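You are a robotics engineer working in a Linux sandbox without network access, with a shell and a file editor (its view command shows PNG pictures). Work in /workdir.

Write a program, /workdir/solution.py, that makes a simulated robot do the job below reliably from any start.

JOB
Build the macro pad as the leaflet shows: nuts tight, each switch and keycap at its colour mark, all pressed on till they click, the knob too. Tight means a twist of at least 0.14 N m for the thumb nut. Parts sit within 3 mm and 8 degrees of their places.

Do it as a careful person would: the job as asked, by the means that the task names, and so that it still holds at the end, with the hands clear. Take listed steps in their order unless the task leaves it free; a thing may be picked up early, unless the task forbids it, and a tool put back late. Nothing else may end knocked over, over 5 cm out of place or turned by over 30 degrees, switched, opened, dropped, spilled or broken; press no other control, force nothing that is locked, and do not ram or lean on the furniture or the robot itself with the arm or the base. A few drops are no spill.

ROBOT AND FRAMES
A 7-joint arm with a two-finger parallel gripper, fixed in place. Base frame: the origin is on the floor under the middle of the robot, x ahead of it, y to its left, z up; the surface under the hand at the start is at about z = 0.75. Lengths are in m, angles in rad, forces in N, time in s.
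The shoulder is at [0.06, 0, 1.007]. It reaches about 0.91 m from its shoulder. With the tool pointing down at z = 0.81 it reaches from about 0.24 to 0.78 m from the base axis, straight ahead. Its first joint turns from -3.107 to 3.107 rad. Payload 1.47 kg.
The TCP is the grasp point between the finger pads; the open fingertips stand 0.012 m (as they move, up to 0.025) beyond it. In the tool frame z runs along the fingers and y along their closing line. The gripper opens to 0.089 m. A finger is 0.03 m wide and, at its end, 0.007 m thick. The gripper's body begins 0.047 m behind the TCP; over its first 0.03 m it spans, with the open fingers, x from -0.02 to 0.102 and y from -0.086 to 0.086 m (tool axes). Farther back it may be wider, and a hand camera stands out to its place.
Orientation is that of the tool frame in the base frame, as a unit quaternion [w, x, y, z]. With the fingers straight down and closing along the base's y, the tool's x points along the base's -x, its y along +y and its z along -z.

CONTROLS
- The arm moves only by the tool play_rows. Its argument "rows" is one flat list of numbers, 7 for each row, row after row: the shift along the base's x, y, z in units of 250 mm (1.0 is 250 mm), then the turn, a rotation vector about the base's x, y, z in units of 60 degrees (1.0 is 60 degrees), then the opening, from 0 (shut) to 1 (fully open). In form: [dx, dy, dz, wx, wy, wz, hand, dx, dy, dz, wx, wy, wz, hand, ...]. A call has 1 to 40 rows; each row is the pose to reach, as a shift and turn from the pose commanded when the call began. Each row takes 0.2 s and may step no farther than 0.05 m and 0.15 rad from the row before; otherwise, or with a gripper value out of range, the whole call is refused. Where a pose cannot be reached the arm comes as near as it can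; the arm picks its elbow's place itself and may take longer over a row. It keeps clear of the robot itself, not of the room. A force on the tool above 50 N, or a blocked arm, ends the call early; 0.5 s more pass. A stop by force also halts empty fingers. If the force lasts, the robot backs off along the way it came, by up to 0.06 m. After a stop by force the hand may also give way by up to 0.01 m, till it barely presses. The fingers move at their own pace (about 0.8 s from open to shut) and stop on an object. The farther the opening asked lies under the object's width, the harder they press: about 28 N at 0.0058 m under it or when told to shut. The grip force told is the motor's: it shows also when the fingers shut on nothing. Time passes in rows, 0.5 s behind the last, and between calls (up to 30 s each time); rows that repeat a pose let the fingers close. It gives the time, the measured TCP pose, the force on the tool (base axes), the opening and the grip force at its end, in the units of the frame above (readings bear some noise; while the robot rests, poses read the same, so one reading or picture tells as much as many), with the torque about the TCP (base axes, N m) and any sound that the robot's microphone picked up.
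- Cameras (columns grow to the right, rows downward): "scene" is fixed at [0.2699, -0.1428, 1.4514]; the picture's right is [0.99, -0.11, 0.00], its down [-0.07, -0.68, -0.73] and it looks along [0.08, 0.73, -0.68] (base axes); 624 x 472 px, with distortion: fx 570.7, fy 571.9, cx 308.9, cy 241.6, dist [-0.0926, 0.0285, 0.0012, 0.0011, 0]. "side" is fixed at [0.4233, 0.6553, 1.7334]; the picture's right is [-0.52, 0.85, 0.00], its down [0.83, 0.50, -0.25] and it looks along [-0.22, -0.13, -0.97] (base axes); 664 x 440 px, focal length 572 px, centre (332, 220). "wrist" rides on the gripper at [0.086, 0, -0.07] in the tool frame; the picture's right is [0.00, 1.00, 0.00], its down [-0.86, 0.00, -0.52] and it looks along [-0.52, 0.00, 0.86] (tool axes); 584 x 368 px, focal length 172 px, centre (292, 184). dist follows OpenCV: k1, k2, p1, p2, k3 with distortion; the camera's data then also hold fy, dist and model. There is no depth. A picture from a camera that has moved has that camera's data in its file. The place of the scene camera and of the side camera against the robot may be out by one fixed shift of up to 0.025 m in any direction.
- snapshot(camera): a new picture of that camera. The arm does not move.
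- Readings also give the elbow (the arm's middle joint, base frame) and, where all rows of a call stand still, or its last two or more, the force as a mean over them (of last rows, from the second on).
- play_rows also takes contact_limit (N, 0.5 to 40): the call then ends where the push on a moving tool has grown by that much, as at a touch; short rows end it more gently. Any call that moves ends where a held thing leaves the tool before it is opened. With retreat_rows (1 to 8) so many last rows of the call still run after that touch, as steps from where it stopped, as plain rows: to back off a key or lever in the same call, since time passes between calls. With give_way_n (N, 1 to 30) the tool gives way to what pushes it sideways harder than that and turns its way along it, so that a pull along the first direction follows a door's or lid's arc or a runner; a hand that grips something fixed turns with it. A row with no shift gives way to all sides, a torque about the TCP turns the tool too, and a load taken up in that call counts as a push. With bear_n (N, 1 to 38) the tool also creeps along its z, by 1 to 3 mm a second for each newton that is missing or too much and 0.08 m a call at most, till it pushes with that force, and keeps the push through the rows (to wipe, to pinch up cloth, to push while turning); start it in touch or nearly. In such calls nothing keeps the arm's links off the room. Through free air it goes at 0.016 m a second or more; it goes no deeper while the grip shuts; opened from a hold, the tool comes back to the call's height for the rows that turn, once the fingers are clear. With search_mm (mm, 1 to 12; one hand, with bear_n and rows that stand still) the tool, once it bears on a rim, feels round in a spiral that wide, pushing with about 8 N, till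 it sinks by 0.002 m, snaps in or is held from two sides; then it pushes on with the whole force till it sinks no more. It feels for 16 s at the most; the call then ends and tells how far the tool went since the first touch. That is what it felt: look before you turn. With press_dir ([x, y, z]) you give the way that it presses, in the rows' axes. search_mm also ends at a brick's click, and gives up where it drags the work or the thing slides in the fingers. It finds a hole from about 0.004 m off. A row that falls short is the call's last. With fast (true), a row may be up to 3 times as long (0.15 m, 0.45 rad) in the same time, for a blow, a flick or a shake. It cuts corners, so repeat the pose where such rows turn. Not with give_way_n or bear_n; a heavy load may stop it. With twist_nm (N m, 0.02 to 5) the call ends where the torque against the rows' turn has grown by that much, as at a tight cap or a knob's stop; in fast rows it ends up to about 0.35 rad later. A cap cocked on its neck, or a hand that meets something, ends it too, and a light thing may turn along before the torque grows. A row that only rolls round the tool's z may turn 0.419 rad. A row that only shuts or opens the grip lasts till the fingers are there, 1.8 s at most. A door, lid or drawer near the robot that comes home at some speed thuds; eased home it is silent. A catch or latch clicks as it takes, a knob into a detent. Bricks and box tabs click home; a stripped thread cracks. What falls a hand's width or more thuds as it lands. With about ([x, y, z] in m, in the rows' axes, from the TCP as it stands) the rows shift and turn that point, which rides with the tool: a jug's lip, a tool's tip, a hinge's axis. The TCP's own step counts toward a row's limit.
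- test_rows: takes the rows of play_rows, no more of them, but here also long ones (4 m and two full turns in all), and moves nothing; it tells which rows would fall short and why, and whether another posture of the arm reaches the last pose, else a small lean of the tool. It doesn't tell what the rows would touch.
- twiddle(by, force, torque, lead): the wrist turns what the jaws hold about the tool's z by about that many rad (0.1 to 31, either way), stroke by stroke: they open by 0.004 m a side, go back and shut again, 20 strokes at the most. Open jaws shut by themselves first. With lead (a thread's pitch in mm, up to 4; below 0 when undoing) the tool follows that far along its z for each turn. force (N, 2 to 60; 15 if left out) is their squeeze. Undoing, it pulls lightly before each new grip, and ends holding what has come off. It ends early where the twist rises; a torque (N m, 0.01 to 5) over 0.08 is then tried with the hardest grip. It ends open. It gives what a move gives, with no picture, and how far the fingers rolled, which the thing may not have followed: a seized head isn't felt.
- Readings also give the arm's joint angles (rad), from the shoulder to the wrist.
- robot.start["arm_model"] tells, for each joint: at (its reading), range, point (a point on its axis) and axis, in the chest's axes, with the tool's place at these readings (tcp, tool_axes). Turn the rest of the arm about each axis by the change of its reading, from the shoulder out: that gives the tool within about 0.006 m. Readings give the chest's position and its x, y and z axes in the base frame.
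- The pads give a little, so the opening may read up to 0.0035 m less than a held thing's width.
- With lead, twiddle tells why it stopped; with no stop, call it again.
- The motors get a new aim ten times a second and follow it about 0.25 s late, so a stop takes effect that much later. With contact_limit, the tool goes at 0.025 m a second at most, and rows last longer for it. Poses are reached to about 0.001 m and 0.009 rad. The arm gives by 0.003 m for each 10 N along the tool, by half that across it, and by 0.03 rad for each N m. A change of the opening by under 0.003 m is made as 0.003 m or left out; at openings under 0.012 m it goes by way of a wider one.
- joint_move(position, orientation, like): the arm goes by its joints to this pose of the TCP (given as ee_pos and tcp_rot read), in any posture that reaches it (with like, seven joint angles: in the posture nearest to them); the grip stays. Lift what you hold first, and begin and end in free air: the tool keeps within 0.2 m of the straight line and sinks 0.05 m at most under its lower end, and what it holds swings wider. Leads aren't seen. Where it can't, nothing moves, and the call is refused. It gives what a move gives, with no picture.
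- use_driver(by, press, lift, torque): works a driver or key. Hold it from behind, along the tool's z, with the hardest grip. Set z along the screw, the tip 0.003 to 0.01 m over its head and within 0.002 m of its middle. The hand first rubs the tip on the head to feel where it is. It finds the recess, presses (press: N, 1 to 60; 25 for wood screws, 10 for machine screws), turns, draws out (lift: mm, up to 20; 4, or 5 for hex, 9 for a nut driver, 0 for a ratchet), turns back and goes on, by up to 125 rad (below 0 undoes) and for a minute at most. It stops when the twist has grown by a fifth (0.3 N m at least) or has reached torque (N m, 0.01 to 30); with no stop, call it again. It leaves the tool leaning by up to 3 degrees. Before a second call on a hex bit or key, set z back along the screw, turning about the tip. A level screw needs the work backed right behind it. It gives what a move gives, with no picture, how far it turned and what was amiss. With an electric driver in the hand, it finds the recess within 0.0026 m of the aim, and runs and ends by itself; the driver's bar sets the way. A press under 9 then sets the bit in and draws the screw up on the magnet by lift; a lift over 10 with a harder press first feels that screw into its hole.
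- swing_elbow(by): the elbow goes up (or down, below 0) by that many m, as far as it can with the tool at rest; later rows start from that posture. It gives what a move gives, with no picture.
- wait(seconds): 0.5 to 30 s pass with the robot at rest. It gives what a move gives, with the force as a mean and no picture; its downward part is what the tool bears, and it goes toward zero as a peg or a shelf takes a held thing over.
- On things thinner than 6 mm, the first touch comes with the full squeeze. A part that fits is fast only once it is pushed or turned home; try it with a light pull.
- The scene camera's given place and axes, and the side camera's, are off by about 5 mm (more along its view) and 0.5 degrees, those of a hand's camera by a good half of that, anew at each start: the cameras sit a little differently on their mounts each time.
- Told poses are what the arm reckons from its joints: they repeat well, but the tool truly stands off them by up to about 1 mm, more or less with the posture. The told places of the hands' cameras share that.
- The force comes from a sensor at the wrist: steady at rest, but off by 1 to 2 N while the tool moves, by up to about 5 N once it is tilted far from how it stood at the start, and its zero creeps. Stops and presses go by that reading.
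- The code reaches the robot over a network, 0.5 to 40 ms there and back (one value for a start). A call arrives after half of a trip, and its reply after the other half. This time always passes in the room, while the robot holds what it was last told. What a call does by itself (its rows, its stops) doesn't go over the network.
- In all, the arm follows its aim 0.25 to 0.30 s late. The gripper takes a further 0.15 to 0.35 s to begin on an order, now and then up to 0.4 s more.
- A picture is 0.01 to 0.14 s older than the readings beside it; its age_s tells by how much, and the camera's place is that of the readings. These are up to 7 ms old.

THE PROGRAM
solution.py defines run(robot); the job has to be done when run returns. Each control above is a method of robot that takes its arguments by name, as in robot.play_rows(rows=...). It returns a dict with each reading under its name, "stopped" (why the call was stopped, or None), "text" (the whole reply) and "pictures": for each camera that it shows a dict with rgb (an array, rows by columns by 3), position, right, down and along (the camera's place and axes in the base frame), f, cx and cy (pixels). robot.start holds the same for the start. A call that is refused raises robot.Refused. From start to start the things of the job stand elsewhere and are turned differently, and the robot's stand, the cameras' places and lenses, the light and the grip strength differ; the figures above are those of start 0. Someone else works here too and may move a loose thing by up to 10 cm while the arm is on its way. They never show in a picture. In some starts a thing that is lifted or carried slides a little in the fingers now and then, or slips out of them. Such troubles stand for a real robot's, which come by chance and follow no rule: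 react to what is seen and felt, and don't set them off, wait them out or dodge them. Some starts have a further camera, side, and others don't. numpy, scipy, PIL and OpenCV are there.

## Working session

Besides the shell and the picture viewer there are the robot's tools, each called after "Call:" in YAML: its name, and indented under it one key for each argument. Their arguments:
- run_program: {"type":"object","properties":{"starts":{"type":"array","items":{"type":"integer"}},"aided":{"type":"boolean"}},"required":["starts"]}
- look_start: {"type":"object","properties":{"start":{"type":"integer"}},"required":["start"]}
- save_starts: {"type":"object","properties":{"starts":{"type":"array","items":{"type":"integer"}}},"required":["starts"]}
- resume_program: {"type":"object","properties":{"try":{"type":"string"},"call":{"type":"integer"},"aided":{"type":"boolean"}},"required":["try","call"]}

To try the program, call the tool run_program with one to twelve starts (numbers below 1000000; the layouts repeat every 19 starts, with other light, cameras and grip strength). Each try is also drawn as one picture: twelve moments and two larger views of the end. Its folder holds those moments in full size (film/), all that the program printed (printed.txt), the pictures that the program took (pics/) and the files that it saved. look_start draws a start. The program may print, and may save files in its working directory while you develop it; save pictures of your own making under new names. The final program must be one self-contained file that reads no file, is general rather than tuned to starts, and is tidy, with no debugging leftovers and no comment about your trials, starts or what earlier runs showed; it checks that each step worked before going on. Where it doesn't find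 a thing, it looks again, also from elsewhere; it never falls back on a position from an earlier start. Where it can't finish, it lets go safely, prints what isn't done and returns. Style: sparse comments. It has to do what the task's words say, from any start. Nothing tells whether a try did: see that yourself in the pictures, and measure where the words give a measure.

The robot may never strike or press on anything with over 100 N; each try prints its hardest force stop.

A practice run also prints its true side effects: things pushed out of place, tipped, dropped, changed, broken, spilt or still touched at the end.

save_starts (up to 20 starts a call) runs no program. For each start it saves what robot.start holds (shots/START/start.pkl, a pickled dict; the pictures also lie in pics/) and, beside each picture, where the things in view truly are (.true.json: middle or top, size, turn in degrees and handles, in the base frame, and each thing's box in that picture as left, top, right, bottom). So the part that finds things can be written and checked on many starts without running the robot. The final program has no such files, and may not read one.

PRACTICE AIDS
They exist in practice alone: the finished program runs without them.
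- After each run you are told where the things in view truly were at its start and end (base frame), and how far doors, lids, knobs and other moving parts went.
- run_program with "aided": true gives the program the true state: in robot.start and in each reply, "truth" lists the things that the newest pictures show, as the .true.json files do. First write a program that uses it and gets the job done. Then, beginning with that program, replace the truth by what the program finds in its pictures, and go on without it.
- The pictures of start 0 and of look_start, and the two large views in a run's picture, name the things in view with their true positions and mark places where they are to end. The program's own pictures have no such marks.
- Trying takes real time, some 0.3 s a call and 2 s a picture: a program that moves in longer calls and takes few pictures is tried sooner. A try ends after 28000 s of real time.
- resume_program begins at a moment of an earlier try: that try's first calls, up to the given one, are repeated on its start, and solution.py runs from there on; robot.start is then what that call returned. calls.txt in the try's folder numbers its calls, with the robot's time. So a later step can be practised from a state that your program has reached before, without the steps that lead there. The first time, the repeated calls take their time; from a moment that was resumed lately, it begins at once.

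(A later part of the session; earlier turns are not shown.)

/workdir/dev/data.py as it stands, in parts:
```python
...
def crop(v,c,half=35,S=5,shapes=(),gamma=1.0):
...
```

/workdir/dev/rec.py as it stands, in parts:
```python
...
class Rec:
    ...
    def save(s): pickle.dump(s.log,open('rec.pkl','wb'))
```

```bash
cd /workdir && sed -n 560,1000p solution.py
```

```text
class Layer:
    """A flat part. Its frame lies at the middle of its underside, with the stud holes toward +y.
    The fingers can close on `strips` along it and on `ribs` across it, both as (middle, width)."""

    colour = None

    def __init__(self, name, thickness, rings=(), window=(), blocks=(), strips=(), ribs=()):
        self.name, self.thickness = name, thickness * MM
        holes = Shape([row for hole in HOLES for row in decal(circle(6.7, thickness, hole[:2] / MM, 12), 2).rows])
        self.lopsided = sum((decal(ring, 4) for ring in rings), holes)
        self.details = sum((decal(ring, 4) for ring in window), self.lopsided)
        self.shape = self.details + decal(rect(LENGTH / MM, WIDTH / MM, thickness), 5)
        self.hull = box_corners(np.linspace(-0.5, 0.5, 24) * LENGTH, np.linspace(-0.5, 0.5, 7) * WIDTH, (0,))
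        self.blocks = np.array([(0, 0, thickness, LENGTH / 2 / MM, WIDTH / 2 / MM, 0), *blocks]) * MM
        self.strips, self.ribs = np.array([(0, WIDTH / MM), *strips]) * MM, np.array(ribs) * MM

    def looks(self, pose):
        return self.shape


BOARD = Layer("circuit board", 2, [rect(11.9, 11.9, 5.1, (SHAFT, 0))], blocks=[(SHAFT, 0, 5.5, 6, 6, 0), (SHAFT, 0, 19, 0, 0, 3)])
SPACER = Layer("spacer", 4, window=[rect(171.8, 23.6, 4)], strips=[(-19.4, 15.2), (19.4, 15.2)], ribs=[(-101, 30.1), (101, 30.1)])
PLATE = Layer("switch plate", 2, [circle(7.7, 2, (SHAFT, 0), 12)] + [rect(14.8, 14.8, 2, (x, 0)) for x in KEYS]
              + [rect(16, 7, 2, (x, MARKS)) for x in KEYS], ribs=[(6.25, 52.7), (-5, 30.2)])
BASE = loft([rect(230.5, 53.2, z, (0, 0.35)) for z in (2, 13)], 5, 1)
STUDS = Shape([row for x, y, _ in HOLES / MM
               for row in loft([circle(d, z, (x, y), 12) for d, z in ((4.4, 13), (4.4, 29), (3, 30))], 1.5, 0.3).rows])
BASE_BLOCKS = np.array([(0, 0, BASE_TOP, 116, 27, 0)] + [(x, y, STUD_TOP, 0, 0, 2.5) for x, y, _ in HOLES / MM]) * MM
# the bars on the mat on which the layers are laid out
RESTS = np.array([(x, y, 8, 3.5, 29.5, 0) for x in (-292.5, -106.5) for y in (-87, 0, 87)]) * MM
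MAT_OUTLINE = decal(rect(MAT_SIZE[0] / MM, MAT_SIZE[1] / MM, 0), 8)


def solids(blocks, pose):
    """Blocks as (frame of the top face, half sizes, rounding)."""
    return [(pose @ Pose.flat(*block[:3], 0), block[3:5], block[5]) for block in blocks]


def solids_of(kind, pose):
    if isinstance(kind, Layer) or pose.tilt < 0.15:
        return solids(kind.blocks, pose)
    frame = Pose.flat(*pose.p, heading(min(pose.R.T, key=lambda axis: abs(axis[2]))))
    points = frame.local(pose.at(kind.shape.points))
    low, high = points.min(0), points.max(0)
    return solids(np.array([[*(low + high)[:2] / 2, high[2], *(high - low)[:2] / 2, 0]]), frame)


class Relief:
    """The heights of the known things on the desk, each grown sideways by `margin`."""

    CORNER, SIZE = np.array([-0.7, -0.3]), np.array([1400, 700])

    def __init__(self, mat, things=(), margin=0.0):
        self.mat = mat
        self.z = np.full(self.SIZE[::-1], mat.p[2] - MAT_SIZE[2])
        for top, half, rounding in [(mat, np.array(MAT_SIZE[:2]) / 2, 0), *things]:
            cells = self.cells(top.at(box_corners(*np.outer(half + rounding + margin + MM, (-1, 1)), (0,))))
            (x0, y0), (x1, y1) = cells.min(0), cells.max(0) + 1
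            gx, gy = np.meshgrid(np.arange(x0, x1) * MM + self.CORNER[0], np.arange(y0, y1) * MM + self.CORNER[1])
            d = mat.at(np.dstack([gx, gy, 0 * gx])) - top.p
            d[..., 2] = -d[..., :2] @ top.R[:2, 2] / top.R[2, 2]
            out = abs(d @ top.R[:, :2]) - half
            inside = np.linalg.norm(np.maximum(out, 0), axis=2) + np.minimum(out.max(2), 0) <= rounding + margin
            patch = self.z[y0:y1, x0:x1]
            patch[inside] = np.maximum(patch, top.p[2] + d[..., 2])[inside]

    def cells(self, points):
        return np.clip(np.round((self.mat.local(points)[..., :2] - self.CORNER) / MM).astype(int), 0, self.SIZE - 1)

    def __call__(self, points):
        cells = self.cells(points)
        return self.z[cells[..., 1], cells[..., 0]]

    def even(self, point):
        return np.ptp(self(point + box_corners(*[np.linspace(-15, 15, 7) * MM] * 2, (0,)))) < MM

    def gap(self, points):
        return (points[..., 2] - self(points)).min(-1)


# ---------------------------------------------------------------- finding them

def nearest_views(views, point, count):
    def merit(view):
        seen = lookup(view.free, view.project(point + 0.012 * np.array([EX, EY, -EX, -EY])))
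        return float(seen.mean()) / np.linalg.norm(view.camera.p - point)

    return [view for view in sorted(views, key=merit, reverse=True)[:count] if merit(view) > 0]


def overhead(views, grid, paint):
    """The weighted mean over the pictures of paint(view), seen from straight above."""
    total, weights = 0, 0
    for view in views:
        uv = view.project(grid)
        weight = (lookup(view.free, uv) > 0.99) / ((grid - view.camera.p) ** 2).sum(2) ** 2
        total, weights = total + lookup(paint(view), uv) * weight, weights + weight
    return (total / np.maximum(weights, 1e-6)).astype(np.float32), weights > 0


def peaks(image, radius, count, floor):
    image, found = image.copy(), []
    while len(found) < count and image.max() > floor:
        row, column = np.unravel_index(image.argmax(), image.shape)
        found.append((row, column))
        cv2.circle(image, (int(column), int(row)), radius, -1e9, -1)
    return found


DESK = (-0.48, 0.48), (-0.18, 0.22)


def colour_spots(views, relief, colour, count):
    grid = plane_grid(relief.mat, *DESK, 2 * MM)
    grid[..., 2] = relief(grid) + 6 * MM
    share, _ = overhead(views, grid, lambda view: colour_share(view, colour))
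    core, wide = cv2.GaussianBlur(share, (0, 0), 2.2), cv2.GaussianBlur(share, (0, 0), 8)
    return [grid[spot] for spot in peaks(core - 1.4 * wide, 8, count, 0.07)]


def round_spots(views, mat, radius, heights, count):
    """Where the pictures agree on a level circle of that radius."""
    step, best, places = MM, 0, 0
    gx, gy = np.meshgrid(*[np.arange(-16, 17)] * 2)
    ring, angle = np.exp(-0.5 * (np.hypot(gx, gy) - radius / step) ** 2), 2 * np.arctan2(gy, gx)
    for height in heights:
        grid = plane_grid(mat.shifted(height * UP), *DESK, step)
        total, weights = 0, 1e-6
        for view in views:
            rgb, seen = view.from_above(grid)
            grey = cv2.GaussianBlur(np.log(rgb.mean(2) + 30), (0, 0), 0.8)
            dx, dy = (cv2.Sobel(grey, -1, *order, ksize=1, scale=0.5) for order in ((1, 0), (0, 1)))
            norm = dx * dx + dy * dy + 0.015 ** 2
            weight = cv2.erode(seen.astype(np.float32), np.ones((9, 9))) / ((grid - view.camera.p) ** 2).sum(2) ** 2
            total, weights = total + np.array([dx * dx - dy * dy, 2 * dx * dy]) / norm * weight, weights + weight
        found = sum(correlate(part / weights, (ring * wave(angle) / ring.sum()).astype(np.float32)) for part, wave in zip(total, (np.cos, np.sin)))
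        places, best = np.where((found > best)[..., None], grid, places), np.maximum(found, best)
    return [places[spot] for spot in peaks(best, 14, count, 0.08)]


def fit_part(kind, views, near, relief, span=4 * MM):
    """The best pose of a loose part near a point, and its score. It may stand, lean, or lie on its side or top."""
    spins = np.radians(np.arange(0, 90, 15)) if kind.square else [0.0]
    unpropped = 0.15 * (relief.even(near) or kind is KNOB)

    def floating(R, p):
        gap = relief.gap(np.einsum("hij,nj->hni", R, kind.hull) + p[:, None])
        leans = (0.6 < R[:, 2, 2]) & (R[:, 2, 2] < 0.9999)
        return np.minimum(0.3, 30 * np.maximum(0, -gap - 2.5 * MM)) + np.minimum(0.1, 10 * np.maximum(0, gap - 3 * MM)) + unpropped * leans

    def leaning(tilts, count, spins):
        ways = 2 * np.pi * np.arange(count) / count
        return [turn(level(way) * tilt) @ turn(UP * (spin + way)) for tilt in tilts for way in ways for spin in spins]

    families = [(leaning([0], 1, spins), 0.0, 0.0), (leaning([0.4], 6, spins[::2]), 0.25, 0.03), (leaning([1.0, 1.45], 12, [0.0]), 0.25, 0.06)]
    if kind.colour in COLOURS:
        families.append((leaning([np.pi], 1, spins) + leaning([2.6], 12, [0.0]), 0.2, 0.1))
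    shifts = box_corners(*[(-span, 0, span)] * 2, (0,))
    results = []
    for turns, give, doubt in families:
        R = np.repeat(turns, len(shifts), 0)
        p = np.tile(shifts, (len(turns), 1)) + near
        p[:, 2] -= relief.gap(np.einsum("hij,nj->hni", R, kind.hull) + p[:, None])
        spread = np.array([2.5 * MM, 2.5 * MM, 2 * MM, give, give, 0.2 * kind.square])
        shape = kind.looks(Pose(R[0], p[0]))
        pose = evolve(shape, views, R, p, spread, kind.colour, floating, keep=12)[0]
        pose = refine(shape, views, pose, FREE * (1, 1, 1, give > 0, give > 0, kind.square), reaches=(2, 1.5))
        if kind in SWITCHES.values() and abs(pose.R[2, 2]) > 0.7:
            # a switch shows a bright stem, or else its dark underside
            end = pose.at(box_corners((-MM, MM), (-MM, MM), (np.sign(pose.R[2, 2]) * kind.height / 2,)))
            doubt += 0.2 * (all(view.from_above(end)[0].max() < 80 for view in views) == (pose.R[2, 2] > 0))
        results.append((score(shape, views, pose, kind.colour) - doubt - floating(pose.R[None], pose.p[None])[0], pose))
    return max(results, key=lambda result: result[0])


def fit_mat(views, rough):
    shifts = box_corners(*[np.arange(-21, 22, 3) * MM] * 2, (0,))
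    R = np.array([turn(UP * yaw) @ rough.R for yaw in np.radians(np.arange(-3, 3.1, 1))])
    pose = evolve(MAT_OUTLINE, views, np.repeat(R, len(shifts), 0), np.tile(shifts, (len(R), 1)) + rough.p, np.array([3, 3, 2, 0, 0, 10]) * MM)[0]
    return refine(MAT_OUTLINE, views, pose, FREE * (1, 1, 1, 0, 0, 1))


def find_parts(views, relief, wanted, taken):
    """A pose for each entry of the wanted kinds that the pictures show, as (kind, pose) pairs, the likeliest first."""
    options = []
    for colour in {kind.colour for kind in wanted}:
        spots = colour_spots(views, relief, colour, 5) if colour else round_spots(views, relief.mat, 10.5 * MM, (16 * MM, 11 * MM), 24)
        for spot in spots:
            near = nearest_views(views, spot, 4)
            for kind in {kind for kind in wanted if kind.colour == colour} if near else ():
                if colour or plainness(near[0], spot) > 0.6 and not taken(spot):
                    merit, pose = fit_part(kind, near, spot, relief)
                    options.append((merit, kind, pose))
    found, wanted = [], list(wanted)
    for merit, kind, pose in sorted(options, key=lambda option: (option[1] is KNOB, -option[0])):
        if kind in wanted and merit > 0.25 and not taken(pose.p) and all(np.linalg.norm(pose.p - other.p) > 0.013 for _, other in found):
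            wanted.remove(kind)
            found.append((kind, pose))
    return found


def plainness(view, point):
    """The share of colourless pixels round a point."""
    patch = point + box_corners(*[np.linspace(-5, 5, 5) * MM] * 2, (0,))
    return float(np.mean(hue_sat(view.from_above(patch)[0][None])[1] < 0.3))


def on_layer(pose, points, margin=0.0):
    return (abs(pose.local(points)[..., :2]) < (LENGTH / 2 + margin, WIDTH / 2 + margin)).all(-1)


def whiteness(view):
    _, sat, value = hue_sat(view.rgb)
    return ramp(sat, 0.3, 0.2) * ramp(value, 115, 150)


def layer_guesses(layer, views, frame):
    """Rough level poses of a layer, from its colours seen from above."""
    step, size = 3 * MM, 91
    grid = plane_grid(frame, (-0.6, 0.6), (-0.25, 0.25), step)

    def bar(length, width, yaw, centre=(0, 0)):
        return bar_kernel(size, length, width, yaw, step, centre)

    def contrast(inner, outer):
        return inner / inner.sum() - outer / outer.sum()

    if layer is PLATE:
        images = [overhead(views, grid, lambda view: colour_share(view, colour))[0] for colour in COLOURS]
    else:
        images = [overhead(views, grid, whiteness if layer is SPACER else lambda view: colour_share(view, "board"))[0]]
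    guesses = []
    for yaw in np.radians(np.arange(0, 360 if layer is PLATE else 180, 3)):
        if layer is PLATE:
            marks = [bar(0.016, 0.007, yaw, (x * MM, MARKS * MM)) for x in KEYS]
            kernels = [contrast(mark, bar(0.14, 0.03, yaw, (-0.016, -0.012)) - mark) / 6 for mark in marks]
        else:
            body = bar(LENGTH, WIDTH, yaw) - bar(0.172, 0.023, yaw) * (layer is SPACER)
            kernels = [contrast(body, bar(LENGTH + 0.02, WIDTH + 0.02, yaw) - body)]
        fit = sum(correlate(image, kernel) for image, kernel in zip(images, kernels))
        spot = np.unravel_index(fit.argmax(), fit.shape)
        guesses.append((fit[spot], Pose.flat(*grid[spot], frame.yaw + yaw)))
    kept = []
    for _, pose in sorted(guesses, key=lambda guess: -guess[0]):
        if all(np.linalg.norm(pose.p - other.p) > 0.02 or abs(wrap(pose.yaw - other.yaw)) > 0.2 for other in kept):
            kept.append(pose)
    return kept[:2]


def fit_layer(layer, views, guess, spread=1.0):
    rng = np.random.default_rng(0)
    spread = spread * np.array([4 * MM, 4 * MM, 4 * MM, 0.15, 0.03, 0.02])
    steps = rng.normal(size=(300, 6)) * spread * rng.uniform(0, 1, (300, 1))
    R, p = guess.R @ turn(steps[:, 3:]), guess.p + steps[:, :3] @ guess.R.T
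    pose = evolve(layer.shape, views, R, p, spread * 0.7, axes=guess.R, keep=16)[0]
    return refine(layer.shape, views, pose, FREE)


def in_step(layer, views, pose):
    """Refines a pose. The keys' openings repeat, so it may be whole keys out."""
    fits = {keys: refine(layer.shape, views, pose @ Pose.flat(keys * PITCH * MM, 0, 0, 0), FREE) for keys in range(-2, 3)}
    return fits[max(fits, key=lambda keys: score(layer.shape, views, fits[keys]) - 0.02 * abs(keys))]


def either_way(layer, views, pose):
    """The pose or its half turn, whichever puts the holes where they show."""
    return max((in_step(layer, views, way) for way in (pose, pose @ HALF_TURN)), key=lambda way: score(layer.lopsided, views, way))


def find_layer(layer, views, mat, height=9 * MM):
    results = []
    for guess in layer_guesses(layer, views, mat.shifted(height * UP)):
        near = nearest_views(views, guess.p, 5) or views
        pose = either_way(layer, near, fit_layer(layer, near, guess))
        results.append((score(layer.shape, near, pose), pose))
    return max(results, key=lambda result: result[0])


def find_base(views, mat, layers):
    """The block with the two studs: a bar of the layers' size that is none of them."""
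    step = 2 * MM
    grid = plane_grid(mat.shifted(BASE_TOP * MM * UP), (-0.45, 0.45), (-0.2, 0.2), step)
    gx, gy = np.gradient(cv2.GaussianBlur(overhead(views, grid, lambda view: np.log(view.rgb.mean(2) + 30))[0], (0, 0), 0.7))[::-1]
    norm = gx * gx + gy * gy + 0.02 ** 2
    field = np.array([gx * gx - gy * gy, 2 * gx * gy]) / norm
    for pose in layers:
        field[:, on_layer(pose, grid, 8 * MM)] = 0
    guesses = []
    for yaw in np.radians(np.arange(-90, 90, 2)):
        ky, kx = np.gradient(cv2.GaussianBlur(bar_kernel(131, LENGTH, WIDTH, yaw, step), (0, 0), 0.8))
        fit = correlate(field[0], kx * kx - ky * ky) + correlate(field[1], 2 * kx * ky)
        fit[(abs(mat.local(grid)[..., :2]) > np.array(MAT_SIZE[:2]) / 2 - 0.02).any(2)] = 0
        guesses += [(fit[spot], Pose.flat(*grid[spot][:2], mat.p[2], mat.yaw + yaw)) for spot in peaks(fit, 15, 2, 0)]
    results = []
    for _, guess in sorted(guesses, key=lambda guess: -guess[0])[:4]:
        near = nearest_views(views, guess.p, 6)
        rough = evolve(BASE, near, guess.R[None], guess.p[None], np.array([3, 3, 0, 0, 0, 15]) * MM, brood=16, keep=12)[0]
        # the outline alone also fits some way off, between the block's foot and the mat's edge
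        for aside in np.arange(-6, 7, 3) * MM:
            pose = refine(BASE, near, rough @ Pose.flat(0, aside, 0, 0), FLAT, reaches=(2, 1.5, 1.5))
            results += [(score(BASE, near, pose) + score(STUDS, near, way), way) for way in (pose, pose @ HALF_TURN)]
    return max(results, key=lambda result: result[0])


# ---------------------------------------------------------------- arm

SHOULDER = np.array([0.06, 0.0, 1.007])
ARM_LENGTH, WRIST_DROP, WRIST_OFFSET = 0.6488, 0.247, 0.0756
SPARE = 5 * MM
FULL_OPEN = 0.089
MAX_ROLL = np.radians(155)


def azimuth(p):
    return heading(p - SHOULDER)


def tool_yaw(R):
    return heading(swing(R[:, 2], -UP) @ R[:, 0])


def wrist_roll(pose):
    return wrap(tool_yaw(pose.R) - azimuth(pose.p))


def spare_reach(pose):
    z = pose.R[:, 2]
    to_wrist = pose.p - WRIST_DROP * z - SHOULDER
    sideways = np.linalg.norm(to_wrist - z * (to_wrist @ z))
    return ARM_LENGTH - float(np.hypot(to_wrist @ z, sideways - WRIST_OFFSET))


def reachable(pose):
    """A hand that leans out near the robot folds the elbow onto its stop."""
    return SPARE < spare_reach(pose) < 0.37 + 0.13 * pose.R[2, 2] ** 2 and abs(wrist_roll(pose)) < MAX_ROLL


def within_reach(pose, spare=SPARE / 2):
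    """The pose, drawn toward the robot as far as the reach demands."""
    while spare_reach(pose) < spare:
        pose = pose.shifted(-MM * level(azimuth(pose.p)))
    return pose


def between(a, b, step, turn_step=0.13):
    """Poses from a to b; the wrist rolls the way that keeps it off its stop."""
    roll = wrist_roll(b) - wrist_roll(a) + wrap(azimuth(b.p) - azimuth(a.p))
    first, last = (rotvec(pointing_down(tool_yaw(pose.R)).T @ pose.R) for pose in (a, b))
    n = int(max(1, np.ceil(np.linalg.norm(b.p - a.p) / step), np.ceil((abs(roll) + np.linalg.norm(last - first)) / turn_step)))
    return [Pose(pointing_down(tool_yaw(a.R) + t * roll) @ turn((1 - t) * first + t * last), (1 - t) * a.p + t * b.p)
            for t in np.arange(1, n + 1) / n]


class Slipped(Exception):
    pass


class Arm:
    """Moves to absolute poses. `aim` is the commanded pose, `pose` the measured one, `holding` the width of the load."""

    def __init__(self, robot):
        self.robot, self.snapped, self.holding = robot, False, 0
        self.read(robot.start)
        self.aim, self.grip = self.pose, self.opening

    def read(self, reply):
        w, x, y, z = reply["tcp_rot"]
        self.pose = Pose(Rotation.from_quat([x, y, z, w]).as_matrix(), reply["ee_pos"])
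        self.opening = reply["opening"]
        self.force, self.torque = np.array(reply["contact_force"]), np.array(reply["torque"])
        self.stopped, self.joints = reply["stopped"] or "", reply["joint angles"]
        self.snapped |= any(line.startswith("heard") and ("snap" in line or "click" in line) for line in reply["text"].splitlines())
        if self.holding and ("left the tool" in self.stopped or self.opening < 0.55 * self.grip + 0.45 * self.holding):
            self.aim, self.holding = self.pose, 0
            raise Slipped

    def play(self, poses, grip=None, **options):
        """Runs the poses as rows. False if the call was stopped."""
        self.grip = self.grip if grip is None else grip
        hand = float(np.clip(self.grip / FULL_OPEN, 0, 1))
        while poses:
            turns = [rotvec(pose.R @ self.aim.R.T) for pose in poses[:40]]
            n = next((i for i, w in enumerate(turns) if i and np.linalg.norm(w) > 2.7), len(turns))
            rows = [[*(pose.p - self.aim.p) / 0.25, *w / (np.pi / 3), hand] for pose, w in zip(poses[:n], turns)]
            self.read(self.robot.play_rows(rows=[float(v) for row in rows for v in row], **options))
            if self.stopped:
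                nearest = min([self.aim] + poses[:n], key=lambda pose: self.distance(pose))
                way = unit(poses[n - 1].p - self.aim.p)
                self.aim = nearest.shifted(way * (way @ (self.pose.p - nearest.p)))
                if self.distance(self.aim) > 0.003:
                    self.aim = self.pose
                return False
            self.aim, poses = poses[n - 1], poses[n:]
        if "bear_n" in options or "give_way_n" in options or self.distance(self.aim) > 0.006:
            self.aim = self.pose
        return True

    def distance(self, pose):
        return np.linalg.norm(pose.p - self.pose.p) + 0.1 * np.linalg.norm(rotvec(pose.R @ self.pose.R.T))

    def move(self, *targets, step=0.005, grip=None, rest=0, **options):
        poses = [self.aim]
        for target in targets:
            poses += between(poses[-1], target, step)
        poses = [within_reach(pose) for pose in poses[1:]]
        return self.play(poses + poses[-1:] * rest, grip, **options)

    def shift(self, by, **options):
        return self.move(self.aim.shifted(by), **options)

    def fly(self, *targets, step=0.03, grip=None, rest=1):
        """A move through free air, after which the aim is drawn toward the reading."""
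        done = self.move(*targets, step=step, grip=grip, rest=rest)
        slip = rotvec(self.pose.R @ self.aim.R.T)
        self.aim = Pose(turn(0.3 * slip) @ self.aim.R, self.aim.p + 0.3 * (self.pose.p - self.aim.p))
        return done

    def settle(self, target):
        """Takes out what is left between the reading and the target."""
        for _ in range(2):
            miss, twist = target.p - self.pose.p, rotvec(target.R @ self.pose.R.T)
            if np.linalg.norm(miss[:2]) + 0.1 * abs(twist[2]) < 0.5 * MM or self.distance(target) > 0.01 or self.stopped:
                return
            self.play([Pose(turn(twist) @ self.aim.R, self.aim.p + miss)] * 2)

    def set_grip(self, width):
        self.holding = 0
        self.play([self.aim], width)

    def bear(self, force, rows=6, **options):
        self.play([self.aim] * rows, bear_n=force, **options)

    def unwind(self, pose):
        """Goes to the pose in the plain elbow-up posture."""
        like = [azimuth(pose.p), 0.3, 0.0, 1.8, 0.0, 1.1, -wrist_roll(pose)]
        x, y, z, w = Rotation.from_matrix(pose.R).as_quat()
        with suppress(self.robot.Refused):
            self.read(self.robot.joint_move(position=pose.p.tolist(), orientation=[float(v) for v in (w, x, y, z)], like=[float(v) for v in like]))
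            self.aim = self.pose
        self.fly(pose)
```

```bash
cd /workdir && python3 - <<'P'
from PIL import Image, ImageDraw
import glob
runs=sorted(glob.glob('runs/083_*')+glob.glob('runs/084_*'))
W,H=420,264
M=Image.new('RGB',(W*4,H*4))
for i,r in enumerate(runs):
    im=Image.open(r+'/film.png').convert('RGB')
    c=im.crop((800,600,1118,800)).resize((W,H),Image.LANCZOS)
    ImageDraw.Draw(c).text((4,H-14),r[-8:],fill=(255,255,255))
    M.paste(c,((i%4)*W,(i//4)*H))
M.save('dev/ends_final.png')
P
head -c 900 runs/084_start516/calls.txt; echo; grep -n "twist" runs/084_start516/calls.txt | cut -c1-260 | tail -5; ls runs/084_start516/pics | tail -4
```

```text
1 2.5 s joint_move
2 3.5 s play_rows
3 5.3 s play_rows
4 5.3 s snapshot
5 7.1 s play_rows
6 7.2 s snapshot
7 9.0 s play_rows
8 9.0 s snapshot
9 10.8 s play_rows
10 10.8 s snapshot
11 12.7 s play_rows
12 12.7 s snapshot
13 17.5 s play_rows
14 19.1 s play_rows
15 19.1 s snapshot
16 20.9 s play_rows
17 20.9 s snapshot
18 22.8 s play_rows
19 22.8 s snapshot
20 24.6 s play_rows
21 24.6 s snapshot
22 26.4 s play_rows
23 26.5 s snapshot
24 28.9 s play_rows
25 28.9 s snapshot
26 31.3 s play_rows
27 31.3 s snapshot
28 58.1 s play_rows
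29 58.1 s snapshot
30 59.9 s play_rows
31 59.9 s snapshot
32 64.7 s play_rows
33 66.3 s play_rows
34 66.3 s snapshot
35 68.2 s play_rows
36 68.2 s snapshot
37 72.2 s play_rows
38 72.2 s snapshot
39 75.8 s play_rows
40 75.8 s snapshot
41 78.9 s play_rows
42 80.5 s play_rows
43 80.6 s snapshot
44 82.6 s play_rows
45 84.0 s play_rows
46 85.2 s play_rows
47 86.6 s play_
818_wrist.json
818_wrist.png
825_wrist.json
825_wrist.png
```

View /workdir/dev/ends_final.png

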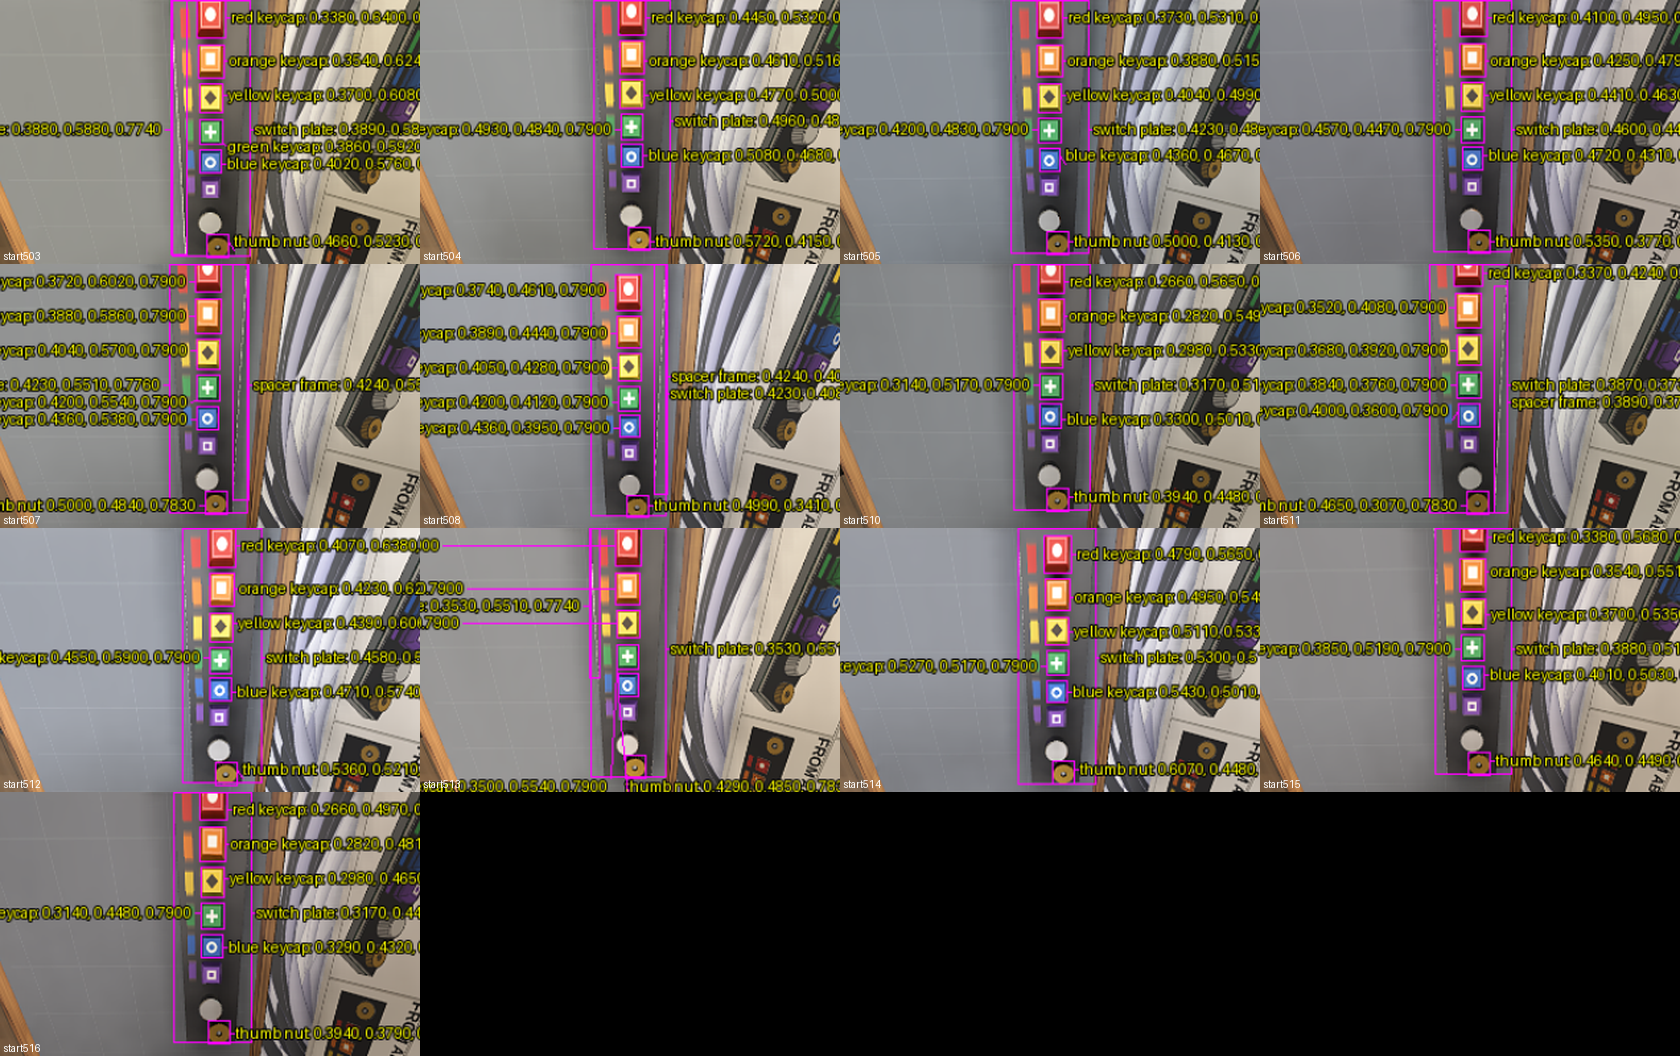

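```bash
cd /workdir && sed -n 1000,1270p solution.py
```

```text
        self.fly(pose)


# ---------------------------------------------------------------- choosing a grasp

UPRIGHT, TOPPLED = np.radians(4.5), np.radians(38)
# how far the finger's back stands from its pad, at which height over the tip
FINGER_STEPS = np.array([(10, 7.3), (12.3, 7.3), (15, 14.8), (18, 22), (21, 22), (24, 37), (2, 7), (2, 15), (2, 24), (2, 37)]) * MM
BODY = box_corners((-0.02, 0.04, 0.102), np.linspace(-0.086, 0.086, 7), (-0.047,))
WRIST = np.concatenate([circle(diameter, -back, sides=72) for diameter, back in ((90, 100), (200, 210), (242, 247), (200, 285))])


def fingertips(opening, width):
    """The fingers' ends, over their way from `opening` to `width`."""
    ys = np.linspace(width / 2 + 0.5 * MM, opening / 2 + FINGER_THICK, 4)
    return box_corners(np.linspace(-1, 1, 9) * FINGER_HALF, np.r_[-ys, ys], (tip_depth(width),))


def hand_points(opening, width):
    steps = [box_corners(np.linspace(-1, 1, 9) * FINGER_HALF, (-opening / 2 - out, opening / 2 + out), (tip_depth(opening) - up,))
             for out, up in FINGER_STEPS]
    return np.concatenate([fingertips(opening, width), *steps, BODY])


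def clear_of_backdrop(mat, tool):
    """The leaflet and other things stand behind the mat."""
    body = mat.local(tool.at(BODY))
    return bool((body[:, 1] < MAT_SIZE[1] / 2 + 0.07 + 0.7 * body[:, 2]).all())


class Grasp:
    """The fingers close on `faces` (two point sets) round `middle`, which lies `offset` along the tool's x.
    The fingertips reach `depth` under the middle, measured along `up`. With `ready` it is fit for building in."""

    def __init__(self, R, middle, faces, up, depth, offset, ready, cost):
        self.faces, self.ready, self.cost = faces, ready, cost + 8 * (not ready)
        self.width = float(np.ptp(np.concatenate(faces) @ R[:, 1]))
        lean = up @ R
        past = (depth - lean[0] * offset - abs(lean[0]) * FINGER_HALF - abs(lean[1]) * self.width / 2) / -lean[2]
        self.tool = Pose(R, middle - R @ (offset, 0, tip_depth(self.width) - past))
        self.opening, self.unloaded = self.width + 10 * MM, None

    def hold(self, tool):
        """How well the pads cover both faces, from 0 to 1."""
        return min(self.cover(tip_depth(self.width) - p[:, 2], abs(p[:, 0]) < FINGER_HALF) for p in map(tool.local, self.faces))

    def cover(self, depths, between_pads):
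        return float(np.mean(ramp(depths, 0, 3 * MM) * between_pads))

    def fit_among(self, tight, roomy):
        """Draws the hand back till it is clear of the things round it, and returns the whole cost."""
        options = []
        for room, cost in ((10 * MM, 0), (6 * MM, 0.7)):
            tool, hand = self.tool, hand_points(self.width + room, self.width)
            for _ in range(3):
                tool = tool.shifted(tool.R[:, 2] * min(0, tight.gap(tool.at(hand)) - 0.3 * MM) / -tool.R[2, 2])
            hold = self.hold(tool)
            if hold > 0.2 and tight.gap(tool.at(hand)) > 0 and reachable(tool) and clear_of_backdrop(tight.mat, tool):
                cost += 6 * max(0, 0.7 - hold) + 8 * (hold < 0.3) + 1.5 * (roomy.gap(tool.at(hand)) < -MM)
                cost += ramp(spare_reach(tool), 0.03, 0) + ramp(abs(wrist_roll(tool)), 1.8, MAX_ROLL)
                options.append((self.cost + cost, tool, self.width + room))
        cost, self.tool, self.opening = min(options, key=lambda option: option[0], default=(np.inf, self.tool, self.opening))
        return cost


class EdgeGrasp(Grasp):
    """The faces are a layer's top edges. Level fingertips ride over a thin edge; their corners catch it."""

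    def cover(self, depths, between_pads):
        depths = depths[between_pads]
        cornered = np.ptp(depths) > 6 * MM and depths.max() > 0.6 * MM
        return max(float(ramp(depths, 2.5 * MM, 5 * MM).mean()), 0.35 * cornered)


def squared(kind, R):
    """A part's turn in the tool frame, once the pads have set it straight."""
    sides = R.T if kind.square else [R[:, 2], unit(EY - R[:, 2] * R[1, 2])]
    side = max(sides, key=lambda side: abs(side[1]))
    return swing(side * np.sign(side[1]), EY) @ R


def part_grasps(kind, pose, wanted):
    """Grasps of a small part. `wanted` is the pitch and offset with which it can be built in."""
    points, axis, upright, inverted = pose.at(kind.shape.points), pose.R[:, 2], pose.tilt < UPRIGHT, pose.tilt > 2.4
    normals = [n for n in pose.R.T if abs(n[2]) < 0.72] if kind.square else [level(a + heading(axis)) for a in np.radians(range(0, 180, 15))]
    for normal in normals:
        across = level(heading(normal))
        along = points @ across
        faces = [points[along < along.min() + 1.2 * MM], points[along > along.max() - 1.2 * MM]]
        middle = pose.p + across * ((along.min() + along.max()) / 2 - pose.p @ across)
        slant = abs(normal[2]) if kind.square else min(abs(across @ axis), np.linalg.norm(np.cross(across, axis)))
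        depth = kind.height / 2 - kind.floor if upright else pose.p[2] - points[:, 2].min() - 0.5 * MM
        for yaw in heading(across) + np.array([0.5, -0.5]) * np.pi:
            rights = inverted or level(yaw) @ level(heading(axis)) > 0.7
            for pitch, offset in {wanted, *((p, o * MM) for p in (-0.3 * inverted, 0, 0.15, 0.3, 0.5) for o in (0, -8, 8, -12.5, 12.5))}:
                cost = (2 + 3 * inverted) * pitch + 8 * slant + 3 * (pose.tilt > TOPPLED and not (rights and offset < 0)) + 6000 * offset ** 2
                yield Grasp(pointing_down(yaw, pitch), middle, faces, UP, depth, offset, upright and (pitch, offset) == wanted, cost)


def layer_grasps(layer, pose, misses):
    """After a miss the fingertips' corners are preferred. After every second one, the plain grasp and the others take turns."""
    aslant = abs(pose.R[2, 1])
    for y, width in layer.strips:
        for x in np.array([0, 15, -15, 30, -30, 45, -45, 65, -65]) * MM:
            faces = [pose.at(box_corners(x + np.linspace(-30, 30, 61) * MM, (y + s * width / 2,), (layer.thickness,))) for s in (-1, 1)]
            for yaw in (0, np.pi):
                for pitch in np.radians([0, 8, 16, 24, 32]):
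                    cost = 40 * abs(x) + 3 * pitch + 1.5 * (width < WIDTH) + 4 * (misses > 0 and pitch < 0.2) + (yaw == 0)
                    middle, R = pose.at((x, y, 0)), pose.R @ pointing_down(yaw, pitch)
                    yield EdgeGrasp(R, middle, faces, pose.R[:, 2], 3.5 * MM, 0, abs(x) < 0.05, cost + 20 * (misses % 4 > 1))
                    if aslant > 0.1:
                        yield EdgeGrasp(pointing_down(pose.yaw + yaw, pitch), middle, faces, UP, 3.5 * MM + aslant * width / 2, 0, False, cost)
    # the fingertips' corners fit into the openings, for a layer that is hemmed in or far out
    for x, width in layer.ribs:
        faces = [pose.at(box_corners((x + s * width / 2,), np.linspace(-30, 30, 61) * MM, (layer.thickness,))) for s in (-1, 1)]
        for yaw in (np.pi / 2, -np.pi / 2):
            for pitch in np.radians([24, 32, 40, 48, 56, 64]):
                R, offset = pose.R @ pointing_down(yaw, pitch), -(9.5 + 5.4 * pitch) * MM
                yield EdgeGrasp(R, pose.at((x, 0, 0)), faces, pose.R[:, 2], 2 * MM, offset, False, 4 + 40 * abs(x) + 2 * pitch)
    if layer is BOARD:
        shaft = pose.at(box_corners((SHAFT * MM,), (0,), np.linspace(9, 18, 10) * MM))
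        for yaw in np.radians(range(0, 360, 15)):
            faces = [shaft + s * 3 * MM * level(pose.yaw + yaw + np.pi / 2) for s in (-1, 1)]
            for pitch in np.radians([0, 15, 25, 35, 45]):
                cost = 2 * pitch + 2 * abs(np.cos(yaw))
                yield Grasp(pointing_down(pose.yaw + yaw, pitch), shaft[5], faces, UP, 8 * MM, -12 * MM * np.sin(pitch), False, cost)


def best_grasp(grasps, tight, roomy, failed):
    best, lowest = None, np.inf
    for grasp in sorted(grasps, key=lambda grasp: grasp.cost):
        if grasp.cost > lowest:
            break
        cost = grasp.fit_among(tight, roomy)
        cost += 4 * sum(np.linalg.norm(tool.p - grasp.tool.p) < 0.02 and abs(tool.R[:, 1] @ grasp.tool.R[:, 1]) > 0.9 for tool in failed)
        if cost < lowest:
            best, lowest = grasp, cost
    return best


# ---------------------------------------------------------------- looking round

DESK_HEIGHT = 0.75
TRAVEL = 0.048


class Stuck(Exception):
    pass


class Station:
    """The arm and its camera at the mat. `load` is the thing in the fingers and `held` its pose in the tool frame."""

    def __init__(self, robot):
        self.robot, self.arm = robot, Arm(robot)
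        self.mount, self.gain = Pose(np.eye(3), np.zeros(3)), np.ones(3)
        self.mat = self.load = self.held = None

    def adopt(self, view, masked=True):
        view.camera, view.rgb, view.cache = view.told @ self.mount, (view.raw * self.gain).astype(np.float32), {}
        view.free[2:-2, 2:-2] = 1
        if masked:
            view.hide_gripper()
        return view

    def look(self, masked=True):
        return self.adopt(View(self.robot.snapshot(camera="wrist")["pictures"]["wrist"], self.arm.opening), masked)

    def spread(self, opening):
        return self.arm.grip if self.arm.holding else opening

    def lowest_points(self):
        points = hand_points(0.02, 0.02)
        return np.r_[points, self.held.at(self.load.kind.hull)] if self.arm.holding else points

    def aloft(self, tool):
        """The pose, raised till the hand and its load pass over everything on the mat."""
        return tool.shifted(UP * max(0, self.mat.p[2] + TRAVEL - tool.at(self.lowest_points())[:, 2].min()))

    def rise(self):
        top = self.aloft(self.arm.aim)
        if top.p[2] > self.arm.aim.p[2] + 2 * MM:
            self.arm.fly(top, step=0.012, rest=0)

    def straighten(self):
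        """Near the robot the upper arm twists away, and a steep lean flips the wrist. Both later run a joint onto its stop."""
        arm = self.arm
        if abs(arm.joints[2]) > 1.0 or (arm.joints[5] < 0 and not arm.holding):
            x, y, _ = self.mat.local(arm.aim.p)
            clear = within_reach(Pose(arm.aim.R, self.mat.at((x, min(y, -0.02), 0.18))), 0.03)
            arm.fly(clear)
            arm.unwind(clear if arm.holding else within_reach(Pose(pointing_down(tool_yaw(clear.R)), clear.p), 0.03))

    def go(self, *targets, grip=None):
        """Up, across and down to the last target. False if something was met."""
        self.rise()
        self.straighten()
        tops = [self.aloft(target) for target in targets]
        if not self.arm.fly(*tops, grip=grip):
            return False
        return tops[-1].p[2] < targets[-1].p[2] + MM or self.arm.move(targets[-1], contact_limit=5, rest=1)

    def over(self, point, yaw, height=0.0, pitch=0.0):
        """The tool pose that puts the camera straight over a point."""
        R = pointing_down(yaw, pitch)
        return self.aloft(Pose(R, (*(point - R @ CAMERA_IN_TOOL.p)[:2], self.mat.p[2] + height)))

    def sweep(self, height=0.135, y=-0.02):
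        """Pictures of the whole mat, going out with the camera one way and coming back with it the other way."""
        views = []
        for yaw, stops in ((np.pi, (0.2, 0.06, -0.08, -0.22, -0.36)), (0, (-0.2, -0.06, 0.08, 0.22, 0.36))):
            for x in stops:
                self.go(self.over(self.mat.at((x, y, 0)), self.mat.yaw + yaw, height), grip=self.spread(FULL_OPEN))
                views.append(self.look())
        return views

    def inspect(self, point, variant=0):
        """Two close pictures of a place. The hand leans out toward a far one."""
        out, views = azimuth(point), []
        aside, beyond = ((0.027, 0.02), (0.035, -0.01), (0.02, 0.035), (0.04, 0.01))[variant % 4]
        for side in (1, -1) if wrist_roll(self.arm.aim) > 0 else (-1, 1):
            for roll, pitch in ((0.9, 0), (0.6, 0.25), (0.45, 0.5)):
                eye = point + aside * side * level(out + np.pi / 2) + (beyond - 0.1 * pitch) * level(out)
                tool = self.over(eye, out + side * roll, pitch=pitch)
                if spare_reach(tool) > 0:
                    break
            while not clear_of_backdrop(self.mat, tool):
                tool = tool.shifted(0.01 * (UP - self.mat.R[:, 1]))
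            self.go(tool, grip=self.spread(0.05))
            views.append(self.look())
        return views

    def tune_camera(self, views):
        """Takes the camera's true mount and colour cast from pictures of the mat and of the fingers."""
        fingers = []
        for opening in (FULL_OPEN, 0.04):
            self.arm.fly(self.over(self.mat.at((0.22, -0.03, 0)), self.mat.yaw, 0.09), grip=opening, rest=4)
            fingers.append(self.look(masked=False))
        self.mount = calibrate(views, fingers, self.mat.shifted(-3 * MM * UP))
        patch = plane_grid(self.mat, (-0.05, 0.3), (-0.1, 0.04), 4 * MM)
        self.gain = self.gain * 100 / np.median(np.concatenate([rgb[seen] for rgb, seen in (view.from_above(patch) for view in views)]), 0)
        return [self.adopt(view) for view in views]

    def get_bearings(self):
        """Finds the mat and returns pictures of it."""
        start = self.robot.start["pictures"]
        views = [self.adopt(View(start["wrist"], self.arm.opening))]
        for _ in range(3):
            self.mat = find_mat([View(start["scene"])] + views, DESK_HEIGHT + MAT_SIZE[2])
            self.arm.unwind(within_reach(self.over(self.mat.at((0.1, -0.02, 0)), self.mat.yaw + np.pi, 0.24)))
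            views = self.tune_camera(self.sweep())
            self.mat = fit_mat(views, self.mat)
            if score(MAT_OUTLINE, views, self.mat) > 0.35:
                return views
        raise Stuck("the mat isn't found")


# ---------------------------------------------------------------- finding, taking and setting down

class Thing:
    """A part of the kit. Its foot is to end at (x, y, z) mm on the base, after sliding down by `travel`."""

    def __init__(self, kind, x, y, z, travel):
        self.kind, self.flat, self.travel = kind, isinstance(kind, Layer), travel * MM
        self.foot = np.zeros(3) if self.flat else -UP * kind.height / 2
        self.seat = Pose(np.eye(3), np.array([x, y, z]) * MM - self.foot)
        self.pose, self.built, self.pressed, self.failed, self.tries = None, False, False, [], 0


class Bench(Station):
    def __init__(self, robot, things):
```

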